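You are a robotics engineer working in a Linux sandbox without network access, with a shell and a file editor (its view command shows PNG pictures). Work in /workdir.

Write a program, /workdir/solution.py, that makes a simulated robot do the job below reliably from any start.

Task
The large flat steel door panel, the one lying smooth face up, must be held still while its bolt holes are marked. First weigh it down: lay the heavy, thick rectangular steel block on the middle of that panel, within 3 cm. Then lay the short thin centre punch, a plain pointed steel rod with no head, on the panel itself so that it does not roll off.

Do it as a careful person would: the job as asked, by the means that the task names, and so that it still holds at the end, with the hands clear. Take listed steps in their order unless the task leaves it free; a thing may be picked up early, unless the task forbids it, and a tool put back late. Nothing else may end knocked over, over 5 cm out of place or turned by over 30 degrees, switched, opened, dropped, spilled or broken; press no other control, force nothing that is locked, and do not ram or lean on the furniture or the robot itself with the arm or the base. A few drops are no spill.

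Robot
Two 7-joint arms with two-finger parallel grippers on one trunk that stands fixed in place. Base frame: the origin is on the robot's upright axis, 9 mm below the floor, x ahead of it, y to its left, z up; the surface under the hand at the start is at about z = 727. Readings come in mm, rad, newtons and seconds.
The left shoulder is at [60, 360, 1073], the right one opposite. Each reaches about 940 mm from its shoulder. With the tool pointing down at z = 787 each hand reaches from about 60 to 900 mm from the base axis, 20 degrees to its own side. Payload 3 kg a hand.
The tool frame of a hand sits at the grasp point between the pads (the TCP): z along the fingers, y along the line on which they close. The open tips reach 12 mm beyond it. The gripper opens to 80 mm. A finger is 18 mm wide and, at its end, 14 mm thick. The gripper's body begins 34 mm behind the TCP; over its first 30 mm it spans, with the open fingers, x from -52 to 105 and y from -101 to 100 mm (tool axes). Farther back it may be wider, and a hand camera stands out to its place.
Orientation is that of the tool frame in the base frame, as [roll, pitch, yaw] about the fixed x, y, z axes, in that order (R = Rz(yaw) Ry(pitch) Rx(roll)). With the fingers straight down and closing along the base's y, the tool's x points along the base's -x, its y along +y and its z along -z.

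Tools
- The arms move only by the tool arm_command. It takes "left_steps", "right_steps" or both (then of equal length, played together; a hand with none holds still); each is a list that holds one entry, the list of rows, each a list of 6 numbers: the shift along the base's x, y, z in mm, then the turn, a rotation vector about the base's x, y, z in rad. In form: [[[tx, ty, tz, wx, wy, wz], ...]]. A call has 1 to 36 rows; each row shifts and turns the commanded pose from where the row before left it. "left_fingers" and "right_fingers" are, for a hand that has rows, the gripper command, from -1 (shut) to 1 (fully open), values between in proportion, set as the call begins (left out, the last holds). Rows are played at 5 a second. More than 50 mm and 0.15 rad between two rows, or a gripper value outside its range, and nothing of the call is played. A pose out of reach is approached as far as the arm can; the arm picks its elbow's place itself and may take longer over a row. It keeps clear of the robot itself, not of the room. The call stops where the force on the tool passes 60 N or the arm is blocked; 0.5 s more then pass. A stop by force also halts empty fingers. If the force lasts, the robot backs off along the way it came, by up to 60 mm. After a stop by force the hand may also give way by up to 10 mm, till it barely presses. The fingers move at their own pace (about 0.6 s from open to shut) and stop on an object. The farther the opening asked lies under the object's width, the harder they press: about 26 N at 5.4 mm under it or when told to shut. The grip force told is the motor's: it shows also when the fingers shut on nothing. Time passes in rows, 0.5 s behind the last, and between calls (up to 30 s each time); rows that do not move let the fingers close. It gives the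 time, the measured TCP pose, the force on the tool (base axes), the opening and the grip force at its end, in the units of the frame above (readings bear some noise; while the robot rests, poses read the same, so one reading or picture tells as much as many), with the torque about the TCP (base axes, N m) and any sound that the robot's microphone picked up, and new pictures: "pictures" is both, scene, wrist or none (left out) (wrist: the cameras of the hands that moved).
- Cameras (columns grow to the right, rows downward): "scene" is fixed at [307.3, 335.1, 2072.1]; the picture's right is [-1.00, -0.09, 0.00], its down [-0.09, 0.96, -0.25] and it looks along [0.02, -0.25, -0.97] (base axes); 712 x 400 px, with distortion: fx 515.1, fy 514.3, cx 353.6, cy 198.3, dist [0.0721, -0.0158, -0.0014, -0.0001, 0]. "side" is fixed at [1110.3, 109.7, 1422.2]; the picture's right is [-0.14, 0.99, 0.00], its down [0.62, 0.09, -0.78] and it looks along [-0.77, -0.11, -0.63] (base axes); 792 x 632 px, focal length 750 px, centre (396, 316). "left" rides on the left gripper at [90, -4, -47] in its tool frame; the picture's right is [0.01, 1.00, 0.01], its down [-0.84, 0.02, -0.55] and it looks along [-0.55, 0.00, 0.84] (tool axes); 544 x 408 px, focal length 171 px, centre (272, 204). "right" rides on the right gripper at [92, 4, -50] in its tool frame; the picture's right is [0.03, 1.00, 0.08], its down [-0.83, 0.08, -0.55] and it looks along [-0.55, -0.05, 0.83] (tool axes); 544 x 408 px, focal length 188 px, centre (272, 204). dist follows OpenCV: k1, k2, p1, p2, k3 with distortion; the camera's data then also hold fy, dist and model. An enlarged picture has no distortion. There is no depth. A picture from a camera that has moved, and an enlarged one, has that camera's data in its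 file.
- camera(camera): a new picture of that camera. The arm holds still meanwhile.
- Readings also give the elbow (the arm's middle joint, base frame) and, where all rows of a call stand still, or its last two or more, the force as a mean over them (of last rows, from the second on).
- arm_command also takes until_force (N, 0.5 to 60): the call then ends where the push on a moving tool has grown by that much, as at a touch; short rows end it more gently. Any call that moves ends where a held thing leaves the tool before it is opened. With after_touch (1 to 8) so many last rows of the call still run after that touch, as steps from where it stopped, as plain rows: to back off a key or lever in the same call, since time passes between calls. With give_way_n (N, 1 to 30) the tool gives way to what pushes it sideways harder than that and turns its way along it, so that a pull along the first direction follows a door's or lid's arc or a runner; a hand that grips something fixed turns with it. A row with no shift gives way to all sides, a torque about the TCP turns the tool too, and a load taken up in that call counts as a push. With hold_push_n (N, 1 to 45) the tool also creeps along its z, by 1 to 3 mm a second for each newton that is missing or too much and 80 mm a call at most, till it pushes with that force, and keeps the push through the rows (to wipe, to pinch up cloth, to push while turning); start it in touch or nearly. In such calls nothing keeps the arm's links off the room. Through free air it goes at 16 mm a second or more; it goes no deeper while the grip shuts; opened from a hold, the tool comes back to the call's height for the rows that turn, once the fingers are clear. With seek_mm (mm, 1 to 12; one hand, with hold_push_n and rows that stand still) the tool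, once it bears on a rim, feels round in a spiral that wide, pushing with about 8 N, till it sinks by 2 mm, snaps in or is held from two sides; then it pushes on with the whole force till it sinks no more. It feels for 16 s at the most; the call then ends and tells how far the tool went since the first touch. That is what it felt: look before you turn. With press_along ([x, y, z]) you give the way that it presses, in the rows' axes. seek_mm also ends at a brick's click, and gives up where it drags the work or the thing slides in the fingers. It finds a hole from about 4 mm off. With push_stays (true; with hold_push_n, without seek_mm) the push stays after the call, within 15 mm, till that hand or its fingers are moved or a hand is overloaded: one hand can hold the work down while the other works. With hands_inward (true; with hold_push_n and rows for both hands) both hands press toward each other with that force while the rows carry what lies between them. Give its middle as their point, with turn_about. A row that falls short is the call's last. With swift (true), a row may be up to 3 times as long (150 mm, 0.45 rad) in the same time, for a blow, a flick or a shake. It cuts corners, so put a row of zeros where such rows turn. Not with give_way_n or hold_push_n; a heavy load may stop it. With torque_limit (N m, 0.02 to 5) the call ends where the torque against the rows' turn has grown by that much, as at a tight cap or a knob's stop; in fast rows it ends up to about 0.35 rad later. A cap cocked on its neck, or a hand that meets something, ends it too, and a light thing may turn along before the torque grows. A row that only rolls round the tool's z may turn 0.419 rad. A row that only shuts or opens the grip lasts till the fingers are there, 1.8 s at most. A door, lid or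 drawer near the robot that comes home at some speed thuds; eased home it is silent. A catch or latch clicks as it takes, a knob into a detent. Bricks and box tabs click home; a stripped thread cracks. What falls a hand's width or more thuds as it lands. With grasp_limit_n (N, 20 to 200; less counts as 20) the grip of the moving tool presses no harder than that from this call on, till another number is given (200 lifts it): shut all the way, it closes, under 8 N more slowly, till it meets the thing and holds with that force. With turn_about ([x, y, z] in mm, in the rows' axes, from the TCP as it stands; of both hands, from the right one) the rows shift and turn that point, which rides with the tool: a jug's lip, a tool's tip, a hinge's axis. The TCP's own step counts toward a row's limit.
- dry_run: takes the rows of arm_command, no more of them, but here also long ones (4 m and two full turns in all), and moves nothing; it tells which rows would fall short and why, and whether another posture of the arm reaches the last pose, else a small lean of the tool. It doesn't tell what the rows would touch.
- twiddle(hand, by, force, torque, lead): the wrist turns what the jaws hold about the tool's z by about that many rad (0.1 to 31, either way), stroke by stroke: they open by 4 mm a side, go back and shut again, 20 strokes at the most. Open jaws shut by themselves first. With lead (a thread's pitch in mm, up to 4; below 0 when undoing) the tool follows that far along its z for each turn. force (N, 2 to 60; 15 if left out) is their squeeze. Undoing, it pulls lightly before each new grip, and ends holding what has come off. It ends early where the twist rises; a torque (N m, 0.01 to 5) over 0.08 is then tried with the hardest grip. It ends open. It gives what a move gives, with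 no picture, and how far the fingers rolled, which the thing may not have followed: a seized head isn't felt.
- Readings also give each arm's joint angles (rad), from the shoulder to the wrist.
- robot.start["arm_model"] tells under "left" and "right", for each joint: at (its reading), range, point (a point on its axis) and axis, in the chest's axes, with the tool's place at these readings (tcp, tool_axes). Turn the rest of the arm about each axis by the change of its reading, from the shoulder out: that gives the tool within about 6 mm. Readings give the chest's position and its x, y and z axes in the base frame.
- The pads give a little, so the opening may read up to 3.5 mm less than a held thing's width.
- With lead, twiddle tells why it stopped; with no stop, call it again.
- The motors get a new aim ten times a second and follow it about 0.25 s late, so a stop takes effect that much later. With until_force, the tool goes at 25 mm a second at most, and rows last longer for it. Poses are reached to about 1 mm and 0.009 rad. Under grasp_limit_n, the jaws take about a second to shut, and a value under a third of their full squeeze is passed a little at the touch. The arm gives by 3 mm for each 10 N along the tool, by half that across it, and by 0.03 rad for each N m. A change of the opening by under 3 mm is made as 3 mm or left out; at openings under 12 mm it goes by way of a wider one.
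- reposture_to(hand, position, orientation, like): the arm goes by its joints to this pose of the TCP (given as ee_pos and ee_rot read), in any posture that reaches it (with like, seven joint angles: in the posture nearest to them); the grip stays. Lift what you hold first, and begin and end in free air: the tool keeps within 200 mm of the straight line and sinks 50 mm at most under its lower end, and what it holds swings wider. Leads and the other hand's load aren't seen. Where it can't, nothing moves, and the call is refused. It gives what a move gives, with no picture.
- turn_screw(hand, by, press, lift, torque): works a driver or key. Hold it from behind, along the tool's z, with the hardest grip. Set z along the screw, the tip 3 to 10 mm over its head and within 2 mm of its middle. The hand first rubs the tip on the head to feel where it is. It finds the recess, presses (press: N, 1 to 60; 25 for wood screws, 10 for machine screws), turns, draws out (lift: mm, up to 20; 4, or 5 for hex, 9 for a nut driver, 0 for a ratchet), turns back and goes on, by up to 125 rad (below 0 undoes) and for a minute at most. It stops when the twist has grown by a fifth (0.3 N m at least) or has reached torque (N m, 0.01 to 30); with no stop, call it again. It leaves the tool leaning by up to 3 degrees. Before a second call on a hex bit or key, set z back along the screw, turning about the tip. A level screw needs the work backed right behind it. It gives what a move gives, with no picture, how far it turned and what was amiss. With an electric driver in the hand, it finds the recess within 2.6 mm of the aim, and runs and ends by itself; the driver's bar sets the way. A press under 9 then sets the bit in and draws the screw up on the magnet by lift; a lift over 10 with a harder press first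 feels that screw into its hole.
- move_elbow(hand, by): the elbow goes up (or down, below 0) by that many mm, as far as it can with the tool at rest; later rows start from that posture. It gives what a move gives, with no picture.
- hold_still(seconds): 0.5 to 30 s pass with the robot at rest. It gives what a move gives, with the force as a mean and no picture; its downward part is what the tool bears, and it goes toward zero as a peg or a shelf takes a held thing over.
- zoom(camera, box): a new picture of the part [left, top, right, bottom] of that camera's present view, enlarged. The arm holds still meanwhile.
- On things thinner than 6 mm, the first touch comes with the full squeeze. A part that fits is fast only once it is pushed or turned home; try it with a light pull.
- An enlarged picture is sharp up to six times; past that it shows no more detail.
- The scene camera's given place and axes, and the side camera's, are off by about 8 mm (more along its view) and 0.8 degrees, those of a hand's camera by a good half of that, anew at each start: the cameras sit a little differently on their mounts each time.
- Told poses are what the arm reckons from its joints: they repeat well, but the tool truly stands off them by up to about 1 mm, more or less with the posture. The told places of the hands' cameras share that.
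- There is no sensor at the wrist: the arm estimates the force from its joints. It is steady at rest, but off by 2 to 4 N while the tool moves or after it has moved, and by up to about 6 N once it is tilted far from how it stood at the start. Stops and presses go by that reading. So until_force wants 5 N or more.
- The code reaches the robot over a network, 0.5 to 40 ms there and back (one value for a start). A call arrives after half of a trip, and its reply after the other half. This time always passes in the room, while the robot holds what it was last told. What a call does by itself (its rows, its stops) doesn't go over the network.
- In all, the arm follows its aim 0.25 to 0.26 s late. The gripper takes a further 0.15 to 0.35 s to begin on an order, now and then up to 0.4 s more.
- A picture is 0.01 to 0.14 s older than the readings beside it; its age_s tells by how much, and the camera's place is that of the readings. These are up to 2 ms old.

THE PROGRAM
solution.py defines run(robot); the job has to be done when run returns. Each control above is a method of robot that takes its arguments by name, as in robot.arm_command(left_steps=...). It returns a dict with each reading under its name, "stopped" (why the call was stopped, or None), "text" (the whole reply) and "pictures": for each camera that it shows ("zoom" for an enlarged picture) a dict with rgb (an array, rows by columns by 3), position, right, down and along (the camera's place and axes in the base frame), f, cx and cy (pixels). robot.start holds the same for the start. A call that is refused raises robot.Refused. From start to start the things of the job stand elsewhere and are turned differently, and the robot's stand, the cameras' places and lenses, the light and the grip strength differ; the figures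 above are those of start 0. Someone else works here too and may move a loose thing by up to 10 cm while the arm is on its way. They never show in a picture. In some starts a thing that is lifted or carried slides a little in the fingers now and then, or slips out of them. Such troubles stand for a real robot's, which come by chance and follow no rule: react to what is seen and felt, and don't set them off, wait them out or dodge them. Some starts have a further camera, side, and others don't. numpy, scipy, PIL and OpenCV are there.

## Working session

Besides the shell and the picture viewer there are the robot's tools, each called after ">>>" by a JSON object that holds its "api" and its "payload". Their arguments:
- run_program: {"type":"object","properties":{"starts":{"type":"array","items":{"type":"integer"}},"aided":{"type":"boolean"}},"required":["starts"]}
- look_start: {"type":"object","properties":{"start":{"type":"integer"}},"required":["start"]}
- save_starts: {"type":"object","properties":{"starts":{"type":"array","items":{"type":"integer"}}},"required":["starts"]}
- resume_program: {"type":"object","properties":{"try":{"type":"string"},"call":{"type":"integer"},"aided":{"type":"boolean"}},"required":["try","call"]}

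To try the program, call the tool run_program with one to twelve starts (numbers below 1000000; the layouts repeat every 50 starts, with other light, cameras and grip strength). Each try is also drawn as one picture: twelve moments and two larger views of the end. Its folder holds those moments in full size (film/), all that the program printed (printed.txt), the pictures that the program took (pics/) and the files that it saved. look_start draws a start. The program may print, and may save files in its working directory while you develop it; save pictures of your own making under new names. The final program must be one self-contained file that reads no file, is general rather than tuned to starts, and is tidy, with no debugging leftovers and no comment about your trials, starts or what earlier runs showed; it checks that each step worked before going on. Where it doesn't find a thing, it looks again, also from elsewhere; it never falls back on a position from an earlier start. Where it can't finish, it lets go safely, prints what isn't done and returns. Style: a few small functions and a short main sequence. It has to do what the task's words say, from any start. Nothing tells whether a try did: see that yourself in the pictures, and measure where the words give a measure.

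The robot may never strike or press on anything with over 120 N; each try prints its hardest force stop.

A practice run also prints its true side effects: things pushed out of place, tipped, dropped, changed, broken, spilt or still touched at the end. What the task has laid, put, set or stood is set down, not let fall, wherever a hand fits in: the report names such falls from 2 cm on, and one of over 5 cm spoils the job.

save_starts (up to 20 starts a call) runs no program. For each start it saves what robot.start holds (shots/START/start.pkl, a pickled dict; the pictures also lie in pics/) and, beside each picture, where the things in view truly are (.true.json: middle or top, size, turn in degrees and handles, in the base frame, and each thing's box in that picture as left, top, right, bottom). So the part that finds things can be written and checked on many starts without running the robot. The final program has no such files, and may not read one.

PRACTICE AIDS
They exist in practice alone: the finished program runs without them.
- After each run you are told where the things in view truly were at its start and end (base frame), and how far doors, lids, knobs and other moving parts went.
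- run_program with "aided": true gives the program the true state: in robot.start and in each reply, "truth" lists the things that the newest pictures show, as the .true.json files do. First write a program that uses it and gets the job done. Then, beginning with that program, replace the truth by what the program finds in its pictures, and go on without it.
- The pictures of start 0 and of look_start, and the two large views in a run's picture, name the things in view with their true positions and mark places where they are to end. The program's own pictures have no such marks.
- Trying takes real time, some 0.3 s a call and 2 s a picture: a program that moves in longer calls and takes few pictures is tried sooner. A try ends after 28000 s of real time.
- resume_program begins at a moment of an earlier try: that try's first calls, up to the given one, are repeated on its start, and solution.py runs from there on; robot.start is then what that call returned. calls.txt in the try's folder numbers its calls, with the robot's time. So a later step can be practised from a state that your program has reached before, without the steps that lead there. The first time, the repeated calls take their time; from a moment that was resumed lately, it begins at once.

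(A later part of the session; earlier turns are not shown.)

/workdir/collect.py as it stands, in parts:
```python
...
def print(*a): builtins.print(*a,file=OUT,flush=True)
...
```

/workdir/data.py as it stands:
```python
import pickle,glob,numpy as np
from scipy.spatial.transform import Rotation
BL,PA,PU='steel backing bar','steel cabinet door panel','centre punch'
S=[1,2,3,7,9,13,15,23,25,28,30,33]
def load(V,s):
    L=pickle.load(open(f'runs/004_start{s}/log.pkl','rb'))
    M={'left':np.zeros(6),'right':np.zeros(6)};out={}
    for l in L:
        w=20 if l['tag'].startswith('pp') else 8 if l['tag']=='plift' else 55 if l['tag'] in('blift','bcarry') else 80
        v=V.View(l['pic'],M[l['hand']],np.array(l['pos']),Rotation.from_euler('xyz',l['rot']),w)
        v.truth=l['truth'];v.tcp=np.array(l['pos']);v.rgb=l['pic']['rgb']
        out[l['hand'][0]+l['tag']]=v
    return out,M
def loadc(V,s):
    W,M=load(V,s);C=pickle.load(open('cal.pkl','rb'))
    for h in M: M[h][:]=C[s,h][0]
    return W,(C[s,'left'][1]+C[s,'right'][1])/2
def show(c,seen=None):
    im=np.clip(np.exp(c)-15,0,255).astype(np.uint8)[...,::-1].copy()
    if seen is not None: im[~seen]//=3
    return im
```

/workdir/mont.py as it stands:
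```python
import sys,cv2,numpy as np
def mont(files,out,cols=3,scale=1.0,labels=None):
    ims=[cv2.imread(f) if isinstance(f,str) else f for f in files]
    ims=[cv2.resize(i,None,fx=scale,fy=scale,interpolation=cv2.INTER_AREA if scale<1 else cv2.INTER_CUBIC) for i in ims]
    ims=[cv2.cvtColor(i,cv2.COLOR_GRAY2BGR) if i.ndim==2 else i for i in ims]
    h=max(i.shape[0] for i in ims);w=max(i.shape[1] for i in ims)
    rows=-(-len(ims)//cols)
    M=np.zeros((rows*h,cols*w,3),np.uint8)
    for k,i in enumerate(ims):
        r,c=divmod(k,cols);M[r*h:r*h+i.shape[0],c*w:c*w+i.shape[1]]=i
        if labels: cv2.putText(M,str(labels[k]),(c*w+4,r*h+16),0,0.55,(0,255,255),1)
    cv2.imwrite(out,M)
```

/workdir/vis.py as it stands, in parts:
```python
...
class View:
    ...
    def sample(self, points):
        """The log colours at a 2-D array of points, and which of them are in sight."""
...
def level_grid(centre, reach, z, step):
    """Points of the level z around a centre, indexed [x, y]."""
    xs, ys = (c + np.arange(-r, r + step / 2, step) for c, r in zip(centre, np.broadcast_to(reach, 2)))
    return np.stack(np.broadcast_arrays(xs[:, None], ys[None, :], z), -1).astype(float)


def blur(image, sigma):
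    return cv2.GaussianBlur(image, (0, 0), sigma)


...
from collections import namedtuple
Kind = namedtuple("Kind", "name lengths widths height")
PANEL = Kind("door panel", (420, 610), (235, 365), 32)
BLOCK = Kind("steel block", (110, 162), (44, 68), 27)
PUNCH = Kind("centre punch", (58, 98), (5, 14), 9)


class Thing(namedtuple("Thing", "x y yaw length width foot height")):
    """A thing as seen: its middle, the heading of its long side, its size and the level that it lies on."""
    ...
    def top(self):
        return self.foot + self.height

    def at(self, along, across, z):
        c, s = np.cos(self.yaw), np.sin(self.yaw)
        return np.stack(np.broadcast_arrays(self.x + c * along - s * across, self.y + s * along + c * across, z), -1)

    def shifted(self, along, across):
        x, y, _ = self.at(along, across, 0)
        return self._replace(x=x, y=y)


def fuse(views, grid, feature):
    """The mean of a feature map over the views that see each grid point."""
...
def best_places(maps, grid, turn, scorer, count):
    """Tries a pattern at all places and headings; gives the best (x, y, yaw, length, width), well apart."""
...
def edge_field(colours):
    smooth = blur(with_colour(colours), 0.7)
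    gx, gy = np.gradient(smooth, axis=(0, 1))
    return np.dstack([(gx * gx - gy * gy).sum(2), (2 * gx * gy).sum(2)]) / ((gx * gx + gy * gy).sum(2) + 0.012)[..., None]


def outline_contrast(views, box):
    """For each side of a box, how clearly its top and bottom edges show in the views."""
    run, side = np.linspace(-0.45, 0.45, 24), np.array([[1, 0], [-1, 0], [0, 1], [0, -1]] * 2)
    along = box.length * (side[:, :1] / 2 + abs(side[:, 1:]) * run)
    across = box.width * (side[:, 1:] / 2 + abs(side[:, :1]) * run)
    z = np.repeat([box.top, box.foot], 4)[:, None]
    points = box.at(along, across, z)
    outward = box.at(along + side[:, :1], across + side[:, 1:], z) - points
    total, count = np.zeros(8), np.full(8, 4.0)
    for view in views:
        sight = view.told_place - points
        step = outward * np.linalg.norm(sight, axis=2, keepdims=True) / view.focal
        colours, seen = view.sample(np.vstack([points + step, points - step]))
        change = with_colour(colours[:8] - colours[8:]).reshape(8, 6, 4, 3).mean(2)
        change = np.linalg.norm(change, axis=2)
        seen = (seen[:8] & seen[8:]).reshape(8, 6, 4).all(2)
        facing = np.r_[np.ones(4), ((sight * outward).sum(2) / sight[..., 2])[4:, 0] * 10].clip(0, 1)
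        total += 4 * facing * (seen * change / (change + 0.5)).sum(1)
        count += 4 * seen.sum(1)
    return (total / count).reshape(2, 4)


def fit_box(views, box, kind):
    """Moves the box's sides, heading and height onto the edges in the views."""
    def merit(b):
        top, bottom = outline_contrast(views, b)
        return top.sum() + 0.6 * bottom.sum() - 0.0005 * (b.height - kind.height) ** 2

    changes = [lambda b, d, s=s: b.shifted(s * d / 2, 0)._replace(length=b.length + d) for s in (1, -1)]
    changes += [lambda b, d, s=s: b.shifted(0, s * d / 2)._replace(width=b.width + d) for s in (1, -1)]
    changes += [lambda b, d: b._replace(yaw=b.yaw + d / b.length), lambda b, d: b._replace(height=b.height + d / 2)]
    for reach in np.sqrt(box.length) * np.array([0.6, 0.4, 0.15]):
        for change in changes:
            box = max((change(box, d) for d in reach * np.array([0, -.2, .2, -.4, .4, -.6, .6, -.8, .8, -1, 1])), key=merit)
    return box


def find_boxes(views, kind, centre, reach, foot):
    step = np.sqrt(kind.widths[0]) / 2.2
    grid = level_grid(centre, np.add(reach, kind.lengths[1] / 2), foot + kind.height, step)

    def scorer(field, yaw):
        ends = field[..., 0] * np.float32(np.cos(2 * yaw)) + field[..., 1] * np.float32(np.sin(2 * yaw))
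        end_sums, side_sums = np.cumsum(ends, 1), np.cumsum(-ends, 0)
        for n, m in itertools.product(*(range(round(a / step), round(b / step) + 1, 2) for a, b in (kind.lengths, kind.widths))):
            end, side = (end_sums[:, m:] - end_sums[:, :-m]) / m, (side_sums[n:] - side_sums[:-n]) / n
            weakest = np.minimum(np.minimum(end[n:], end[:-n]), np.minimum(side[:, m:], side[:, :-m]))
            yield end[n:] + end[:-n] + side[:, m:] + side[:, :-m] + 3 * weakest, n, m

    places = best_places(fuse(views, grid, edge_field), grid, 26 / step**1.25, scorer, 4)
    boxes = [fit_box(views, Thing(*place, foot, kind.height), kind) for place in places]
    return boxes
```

```bash
cd /workdir; python3 - <<'E'
s=open('vis.py').read()
s=s.replace('''Kind = namedtuple("Kind", "name lengths widths height")
PANEL = Kind("door panel", (420, 610), (235, 365), 32)
BLOCK = Kind("steel block", (110, 162), (44, 68), 27)
PUNCH = Kind("centre punch", (58, 98), (5, 14), 9)
''','''Kind = namedtuple("Kind", "name lengths widths heights")
PANEL = Kind("door panel", (420, 610), (235, 365), (26, 38))
BLOCK = Kind("steel block", (110, 162), (44, 68), (21, 33))
PUNCH = Kind("centre punch", (58, 98), (5, 14), (9, 9))
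''')
s=s.replace('''def outline_contrast(views, box):''','''def outline_contrast(views, box, run=np.linspace(-0.45, 0.45, 24)):''')
s=s.replace("run, side = np.linspace(-0.45, 0.45, 24), np","side = np")
s=s.replace("return top.sum() + 0.6 * bottom.sum() - 0.0005 * (b.height - kind.height) ** 2","return top.sum() + 0.6 * bottom.sum() - 0.2 * misfit(b, kind)")
s=s.replace("def fit_box(",'''def misfit(thing, kind):
    """By how many mm a thing's size lies outside the ranges of its kind."""
    return sum(max(low - size, size - high, 0) for size, (low, high) in zip((thing.length, thing.width, thing.height), kind[1:]))


def box_features(views, box):
    sides = outline_contrast(views, box).max(0)
    beyond = outline_contrast(views, box, np.r_[-0.8:-0.58:12j, 0.58:0.8:12j])[0]
    inside = box.at(box.length * np.r_[-0.42:0.42:40j][:, None], box.width * np.r_[-0.36:0.36:14j], box.top)
    clutter = fuse(views, inside, lambda c: np.linalg.norm(edge_field(c), axis=2)).mean()
    return sides.min(), sides.mean(), beyond.mean(), clutter


def fit_box(''')
s=s.replace("foot + kind.height, step","foot + np.mean(kind.heights), step").replace("foot, kind.height), kind)","foot, np.mean(kind.heights)), kind)")
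s+='''

def thin_dark(colours):
    """From 0 to 1: how far each point stands out as part of something thin and dark, its glint included."""
    disc = cv2.getStructuringElement(cv2.MORPH_ELLIPSE, (13, 13))
    grey = blur(colours.mean(2), 0.6)
    ground = cv2.medianBlur(np.uint8(grey * 45), 23) / 45
    dark = cv2.morphologyEx(np.minimum(grey, ground).astype(np.float32), cv2.MORPH_OPEN, np.ones((5, 5)))
    depth = cv2.morphologyEx(dark, cv2.MORPH_BLACKHAT, disc)
    return depth ** 2 / (depth ** 2 + 0.2 ** 2)


def fit_rod(views, rod):
    along, across = np.r_[-78:78.1:1.5], np.r_[-30:30.1:1.5]
    for _ in range(3):
        grid = rod.at(along[:, None], across, rod.foot + rod.height / 2)
        dark = fuse(views, grid, thin_dark)[..., 0]
        band = dark * (abs(across) < 9)
        solid = band.max(1) > 0.5 * np.median(band.max(1)[abs(along) < 25])
        body = np.cumsum(~solid) == np.cumsum(~solid)[len(along) // 2]
        body &= solid
        if body.sum() < 10:
            return rod, np.zeros(5)
        slope, offset = np.polyfit(along[body], (band @ across)[body] / band.sum(1)[body], 1)
        middle = along[body].mean()
        widths = 1.5 * (dark * (abs(across) < 15))[body].sum(1) / np.median(band.max(1)[body])
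        rod = rod.shifted(middle, offset + slope * middle)._replace(yaw=rod.yaw + slope, length=1.5 * body.sum(), width=np.percentile(widths, 85))
    core = np.ix_(body, abs(across) < 2.5)
    red = fuse(views, grid, lambda c: c[..., 0] - c[..., 1])[..., 0]
    around = np.ix_(body, abs(abs(across) - 16) < 6)
    return rod, np.array([dark[core].mean(), dark[around].mean(), red[core].mean()-red[around].mean(), red[core].mean(), np.std(((band @ across)/(band.sum(1)+1e-6))[body])])


def find_rods(views, kind, centre, reach, foot):
    grid = level_grid(centre, np.add(reach, 70), foot + kind.heights[0] / 2, 1.5)

    def scorer(dark, yaw):
        stub = cv2.blur(dark, (3, 13))
        core = np.minimum(np.minimum(np.roll(stub, 13, 0), np.roll(stub, -13, 0)), stub)
        flank = cv2.blur(dark, (5, 41))
        clutter = np.roll(flank, 9, 1) + np.roll(flank, -9, 1) + np.roll(stub, 40, 0) + np.roll(stub, -40, 0)
        yield core - 0.5 * clutter, 50, 6

    places = best_places(fuse(views, grid, thin_dark), grid, 5, scorer, 6)
    return [fit_rod(views, Thing(*place, foot, kind.heights[0])) for place in places]
'''
open('vis.py','w').write(s)
E
cat > t_rod.py <<'E'
import vis as V,time,sys
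from data import *
np.set_printoptions(precision=2,suppress=True)
def err(b,t):
    return '%.0f %.0f %.0f L%.0f W%.0f'%(b.x-t['centre'][0],b.y-t['centre'][1],(np.degrees(b.yaw)-t['yaw'])%180-90,b.length,b.width)
for case in sys.argv[1:]:
  print(case)
  for s in S:
    W,z=loadc(V,s)
    sv=[W[h+'s%d'%i] for h in 'lr' for i in range(5)]
    t=time.time()
    vs,c,r,f={'survey':(sv,(560,0),(320,800),z),'hover':([W['rp150']],W['rp150'].tcp[:2],120,z),'p70':([W['rp70']],W['rp70'].tcp[:2],120,z),
      'placed':([W['rpp150']],W['rpp150'].tcp[:2],120,z+32)}[case]
    B=V.find_rods(vs,V.PUNCH,c,r,f)
    print(s,*[err(b,vs[0].truth[PU])+' '+str(x)+' |' for i,(b,x) in enumerate(B) if i==0 or (V.misfit(b,V.PUNCH)==0 and x[0]-x[1]>.15 and np.linalg.norm(b.xy-B[0][0].xy)>5)],'%.1fs'%(time.time()-t))
E
cat > t_box2.py <<'E'
import vis as V,time,sys
from data import *
np.set_printoptions(precision=2,suppress=True)
for case in sys.argv[1:]:
  T=[];F=[];E=[]
  for s in S:
    W,z=loadc(V,s)
    sv=[W[h+'s%d'%i] for h in 'lr' for i in range(5)]
    K=V.Kind('b',*[(a-2,a+1) for a in sv[0].truth[BL]['size']])
    vs,kind,name,c,r,f={'panel':(sv,V.PANEL,PA,(550,0),(150,300),z),'block':(sv,V.BLOCK,BL,(560,0),(320,800),z),
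      'hover':([W['lb150']],K,BL,W['lb150'].tcp[:2],150,z),'b60':([W['lb60']],K,BL,W['lb150'].tcp[:2],150,z),
      'placed':([W['lplaced300']],K,BL,W['lplaced150'].tcp[:2],150,z+32),'panel2':([W['lplaced300']],V.PANEL,PA,W['lplaced150'].tcp[:2],120,z)}[case]
    B=V.find_boxes(vs,kind,c,r,f);got=0
    for b in B:
        d=np.linalg.norm(b.xy-vs[0].truth[name]['centre'][:2]);x=V.box_features(vs,b);x=(*x,(x[0]+x[1])/2-x[2]-x[3]/2)
        if d<15:
            if not got: T.append(x);E.append(d)
            got=1
        else: F.append(x)
  T=np.array(T);F=np.array(F)
  print(case,len(T),'err',np.round(E,1),'\n true min',T.min(0),'max',T.max(0),'\n false',*F[np.argsort(-F[:,-1])[:4]])
E
python3 t_rod.py survey hover placed > a.txt & python3 t_box2.py panel block hover b60 placed panel2; wait; cat a.txt
```

```text
panel 12 err [1.7 1.8 1.1 1.9 1.6 1.4 1.4 0.2 1.8 1.8 1.6 1.7] 
 true min [0.48 0.62 0.09 0.21 0.28] max [0.64 0.67 0.13 0.39 0.39] 
 false [0.22 0.51 0.11 0.22 0.14] [0.21 0.51 0.09 0.32 0.11] [0.18 0.44 0.13 0.2  0.08] [0.25 0.49 0.12 0.35 0.08]
block 12 err [0.4 1.8 0.9 1.1 1.5 0.5 0.5 1.4 0.4 2.3 0.4 0.4] 
 true min [0.51 0.56 0.09 0.06 0.31] max [0.6  0.64 0.22 0.15 0.46] 
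 false [0.35 0.46 0.2  0.22 0.09] [0.34 0.4  0.21 0.17 0.08] [0.54 0.62 0.28 0.47 0.06] [0.4  0.53 0.33 0.15 0.05]
hover 12 err [1.5 2.9 0.5 0.1 1.8 1.7 0.7 1.3 0.6 1.4 1.  1.1] 
 true min [0.34 0.45 0.07 0.05 0.24] max [0.5  0.55 0.15 0.28 0.41] 
 false [0.   0.2  0.04 0.11 0.  ] [ 0.25  0.37  0.21  0.2  -0.  ] [ 0.1   0.27  0.11  0.16 -0.01] [ 0.02  0.23  0.12  0.03 -0.01]
b60 12 err [1.2 1.9 0.7 1.1 1.5 2.7 0.7 1.4 0.1 0.2 1.4 0.2] 
 true min [0.28 0.46 0.06 0.15 0.09] max [0.51 0.55 0.18 0.42 0.34] 
 false [0.   0.21 0.05 0.09 0.  ] [0.06 0.18 0.09 0.06 0.  ] [ 0.05  0.27  0.14  0.06 -0.  ] [ 0.12  0.19  0.1   0.13 -0.01]
placed 12 err [6.8 0.5 1.5 5.3 0.6 0.6 3.2 2.6 0.6 0.9 0.6 5.9] 
 true min [0.11 0.49 0.05 0.02 0.22] max [0.6  0.62 0.1  0.12 0.52] 
 false [0.07 0.2  0.11 0.02 0.02] [ 0.01  0.24  0.13  0.01 -0.01] [ 0.06  0.25  0.14  0.05 -0.01] [ 0.09  0.22  0.12  0.09 -0.01]
panel2 12 err [ 1.8 13.3  1.3  3.   1.7  1.2  1.7  1.   2.6  1.3  0.8  1.5] 
 true min [0.4  0.55 0.06 0.33 0.21] max [0.61 0.64 0.15 0.43 0.34] 
 false [0.5  0.57 0.17 0.47 0.13] [0.52 0.58 0.18 0.49 0.13] [0.48 0.55 0.18 0.45 0.11] [0.46 0.51 0.14 0.48 0.11]
survey
1 0 3 1 L76 W11 [0.8  0.   0.01 0.11 0.34] | 1.6s
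2 -2 4 2 L70 W9 [ 0.68  0.   -0.02  0.08  0.34] | -25 -208 68 L94 W9 [0.55 0.01 0.03 0.18 2.17] | 1.4s
3 -1 2 1 L75 W11 [ 0.82  0.   -0.05 -0.    0.1 ] | 116 -203 -65 L75 W12 [0.72 0.01 0.05 0.05 1.05] | 1.3s
7 -227 18 20 L82 W12 [ 0.69  0.01 -0.1  -0.01  0.41] | -0 7 1 L84 W11 [ 0.75  0.   -0.03  0.03  0.46] | 81 -242 -63 L88 W13 [0.65 0.01 0.05 0.11 1.24] | -140 -179 41 L92 W10 [0.54 0.03 0.05 0.17 2.45] | 1.3s
9 -2 3 0 L78 W11 [ 0.78  0.   -0.   -0.03  0.2 ] | 355 155 -24 L72 W11 [0.77 0.   0.23 0.25 0.78] | -98 -189 11 L92 W10 [0.59 0.03 0.05 0.06 2.61] | 1.2s
13 -19 -366 22 L72 W17 [ 0.68  0.05 -0.07  0.08  0.63] | -1 3 -0 L82 W10 [ 0.57  0.   -0.03  0.04  0.18] | 1.1s
15 -1 2 1 L70 W10 [ 0.76  0.   -0.02  0.07  0.39] | 100 -210 -60 L69 W10 [0.65 0.02 0.08 0.15 1.06] | 1.5s
23 0 3 0 L74 W10 [ 0.73  0.    0.01 -0.02  0.21] | 405 -440 54 L74 W10 [ 0.66  0.03  0.02 -0.01  1.51] | 78 -210 -84 L70 W11 [0.64 0.02 0.08 0.02 1.36] | 1.3s
25 0 4 0 L76 W11 [ 0.7   0.   -0.01 -0.06  0.22] | 361 109 -19 L58 W10 [0.72 0.   0.2  0.2  0.48] | -120 -177 14 L94 W10 [0.52 0.03 0.04 0.04 2.95] | 1.1s
28 -0 2 0 L84 W11 [ 0.72  0.   -0.    0.01  0.14] | 1.4s
30 27 1316 89 L150 W16 [ 0.68  0.01  0.04 -0.    0.96] | 389 99 -15 L62 W9 [0.67 0.   0.24 0.26 0.28] | 0 7 -1 L76 W10 [ 0.61  0.    0.01 -0.03  0.16] | -128 -165 22 L93 W10 [0.47 0.02 0.02 0.01 2.7 ] | 1.3s
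33 1 2 1 L74 W10 [ 0.72  0.   -0.02  0.05  0.16] | 1.2s
hover
1 0 3 1 L76 W11 [ 0.72  0.   -0.02  0.07  0.35] | 161 -32 13 L75 W10 [0.41 0.04 0.02 0.14 2.15] | -47 79 -73 L78 W9 [0.32 0.   0.03 0.12 0.46] | 0.1s
2 167 -66 -52 L152 W12 [0.6  0.01 0.02 0.14 1.09] | -1 3 1 L75 W9 [ 0.66  0.   -0.03  0.06  0.39] | -64 60 89 L84 W10 [0.39 0.03 0.04 0.13 1.48] | -95 35 5 L70 W7 [0.46 0.02 0.02 0.17 1.76] | 0.1s
3 -2 1 0 L76 W11 [ 0.73  0.   -0.06 -0.02  0.26] | -194 -1 12 L64 W12 [ 0.25  0.01 -0.08  0.    1.11] | 0.1s
7 -1 4 1 L86 W12 [ 0.67  0.   -0.05  0.    0.49] | -124 62 22 L84 W9 [0.39 0.01 0.03 0.15 2.1 ] | 134 59 -74 L78 W9 [0.27 0.02 0.05 0.07 0.78] | 0.1s
9 -1 2 -0 L84 W10 [ 0.7   0.   -0.02 -0.06  0.19] | 174 -32 -19 L92 W10 [0.31 0.04 0.01 0.02 3.28] | -68 75 79 L90 W10 [ 0.33  0.    0.05 -0.01  0.56] | 124 90 79 L98 W11 [ 0.32  0.02  0.04 -0.02  0.86] | 0.1s
13 183 -71 -63 L146 W12 [0.67 0.01 0.01 0.12 1.06] | -2 2 0 L82 W10 [ 0.64  0.   -0.03  0.02  0.4 ] | -120 30 -8 L92 W9 [0.49 0.01 0.02 0.13 1.61] | 17 69 81 L70 W10 [0.28 0.   0.03 0.04 0.44] | 0.1s
15 146 -86 -32 L147 W13 [0.63 0.01 0.01 0.15 0.9 ] | -1 3 2 L74 W11 [ 0.65  0.   -0.04  0.06  0.35] | -61 61 -70 L93 W10 [0.31 0.03 0.05 0.14 1.13] | -67 61 -70 L81 W11 [0.34 0.03 0.05 0.14 1.24] | 0.1s
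23 -191 123 14 L39 W8 [ 0.27  0.   -0.02 -0.02  1.86] | -1 1 0 L74 W10 [ 0.67  0.   -0.01 -0.04  0.43] | 0.1s
25 1 3 0 L81 W10 [ 0.67  0.   -0.03 -0.07  0.37] | 129 68 85 L86 W10 [ 0.3   0.02  0.04 -0.02  0.83] | 0.1s
28 168 -83 -38 L152 W13 [0.69 0.02 0.   0.08 0.98] | -0 1 -0 L84 W11 [ 0.65  0.   -0.01 -0.01  0.23] | 0.1s
30 179 -76 -53 L148 W12 [ 0.67  0.01 -0.01  0.01  1.1 ] | -1 2 0 L86 W11 [ 0.58  0.    0.   -0.04  0.38] | 0.1s
33 137 -91 -42 L152 W12 [0.69 0.02 0.01 0.13 1.01] | 0 4 0 L70 W9 [ 0.6   0.   -0.02  0.03  0.43] | 0.1s
placed
1 0 2 -1 L74 W8 [0.76 0.   0.05 0.03 0.18] | 24 99 -74 L76 W8 [0.23 0.   0.   0.   0.62] | 0.1s
2 -0 1 -1 L75 W9 [0.72 0.   0.04 0.02 0.25] | -73 -124 -87 L63 W8 [0.32 0.03 0.06 0.12 0.9 ] | 0.0s
3 -0 1 -1 L76 W10 [ 0.78  0.    0.02 -0.06  0.23] | 0.1s
7 1 4 -1 L86 W10 [ 0.76  0.    0.04 -0.04  0.19] | 0.1s
9 -2 3 -0 L86 W10 [ 0.72  0.    0.06 -0.08  0.32] | 0.1s
13 -2 3 1 L86 W10 [0.68 0.   0.05 0.01 0.68] | 0.1s
15 -0 1 -1 L74 W9 [0.72 0.   0.04 0.03 0.35] | 37 99 -58 L63 W10 [ 0.17  0.   -0.02 -0.03  2.23] | -35 100 -79 L63 W12 [ 0.17  0.01 -0.01 -0.    2.17] | 0.1s
23 -1 -0 -1 L74 W9 [ 0.75  0.    0.05 -0.07  0.14] | -100 -107 87 L80 W10 [ 0.3   0.02  0.02 -0.    0.9 ] | 0.1s
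25 -1 4 1 L82 W8 [ 0.68  0.    0.05 -0.1   0.93] | -104 -130 85 L76 W11 [ 0.27  0.03  0.05 -0.01  0.88] | 0.1s
28 162 186 -27 L28 W9 [0.01 0.   0.07 0.08 3.76] | 40 124 -76 L88 W9 [0.19 0.   0.05 0.02 0.66] | 0.1s
30 -1 4 -0 L87 W9 [ 0.65  0.    0.06 -0.06  0.37] | 0.1s
33 0 2 -0 L76 W10 [0.73 0.   0.06 0.   0.14] | 0.1s
```

```bash
cd /workdir; cat > t_o.py <<'E'
import vis as V,cv2
from data import *
from mont import *
ims=[];lab=[]
for s,d in ((7,(-227,18)),(3,(116,-203)),(13,(-19,-366)),(9,(355,155)),(13,(0,0)),(30,(0,0))):
    W,z=loadc(V,s);n=0
    for tag in [h+'s%d'%i for h in 'rl' for i in range(5)]:
        v=W[tag];g=V.level_grid(np.add(v.truth[PU]['centre'][:2],d),(60,90),z+4,.75)
        c,seen=v.sample(g)
        if seen[80,120] and n<5: ims.append(show(c,seen));lab.append(f'{s} {tag}');n+=1
    for _ in range(5-n): ims.append(ims[-1]*0);lab.append('')
mont(ims,'v/a.png',5,1,lab)
E
python3 t_o.py
```

```text
(no output)
```

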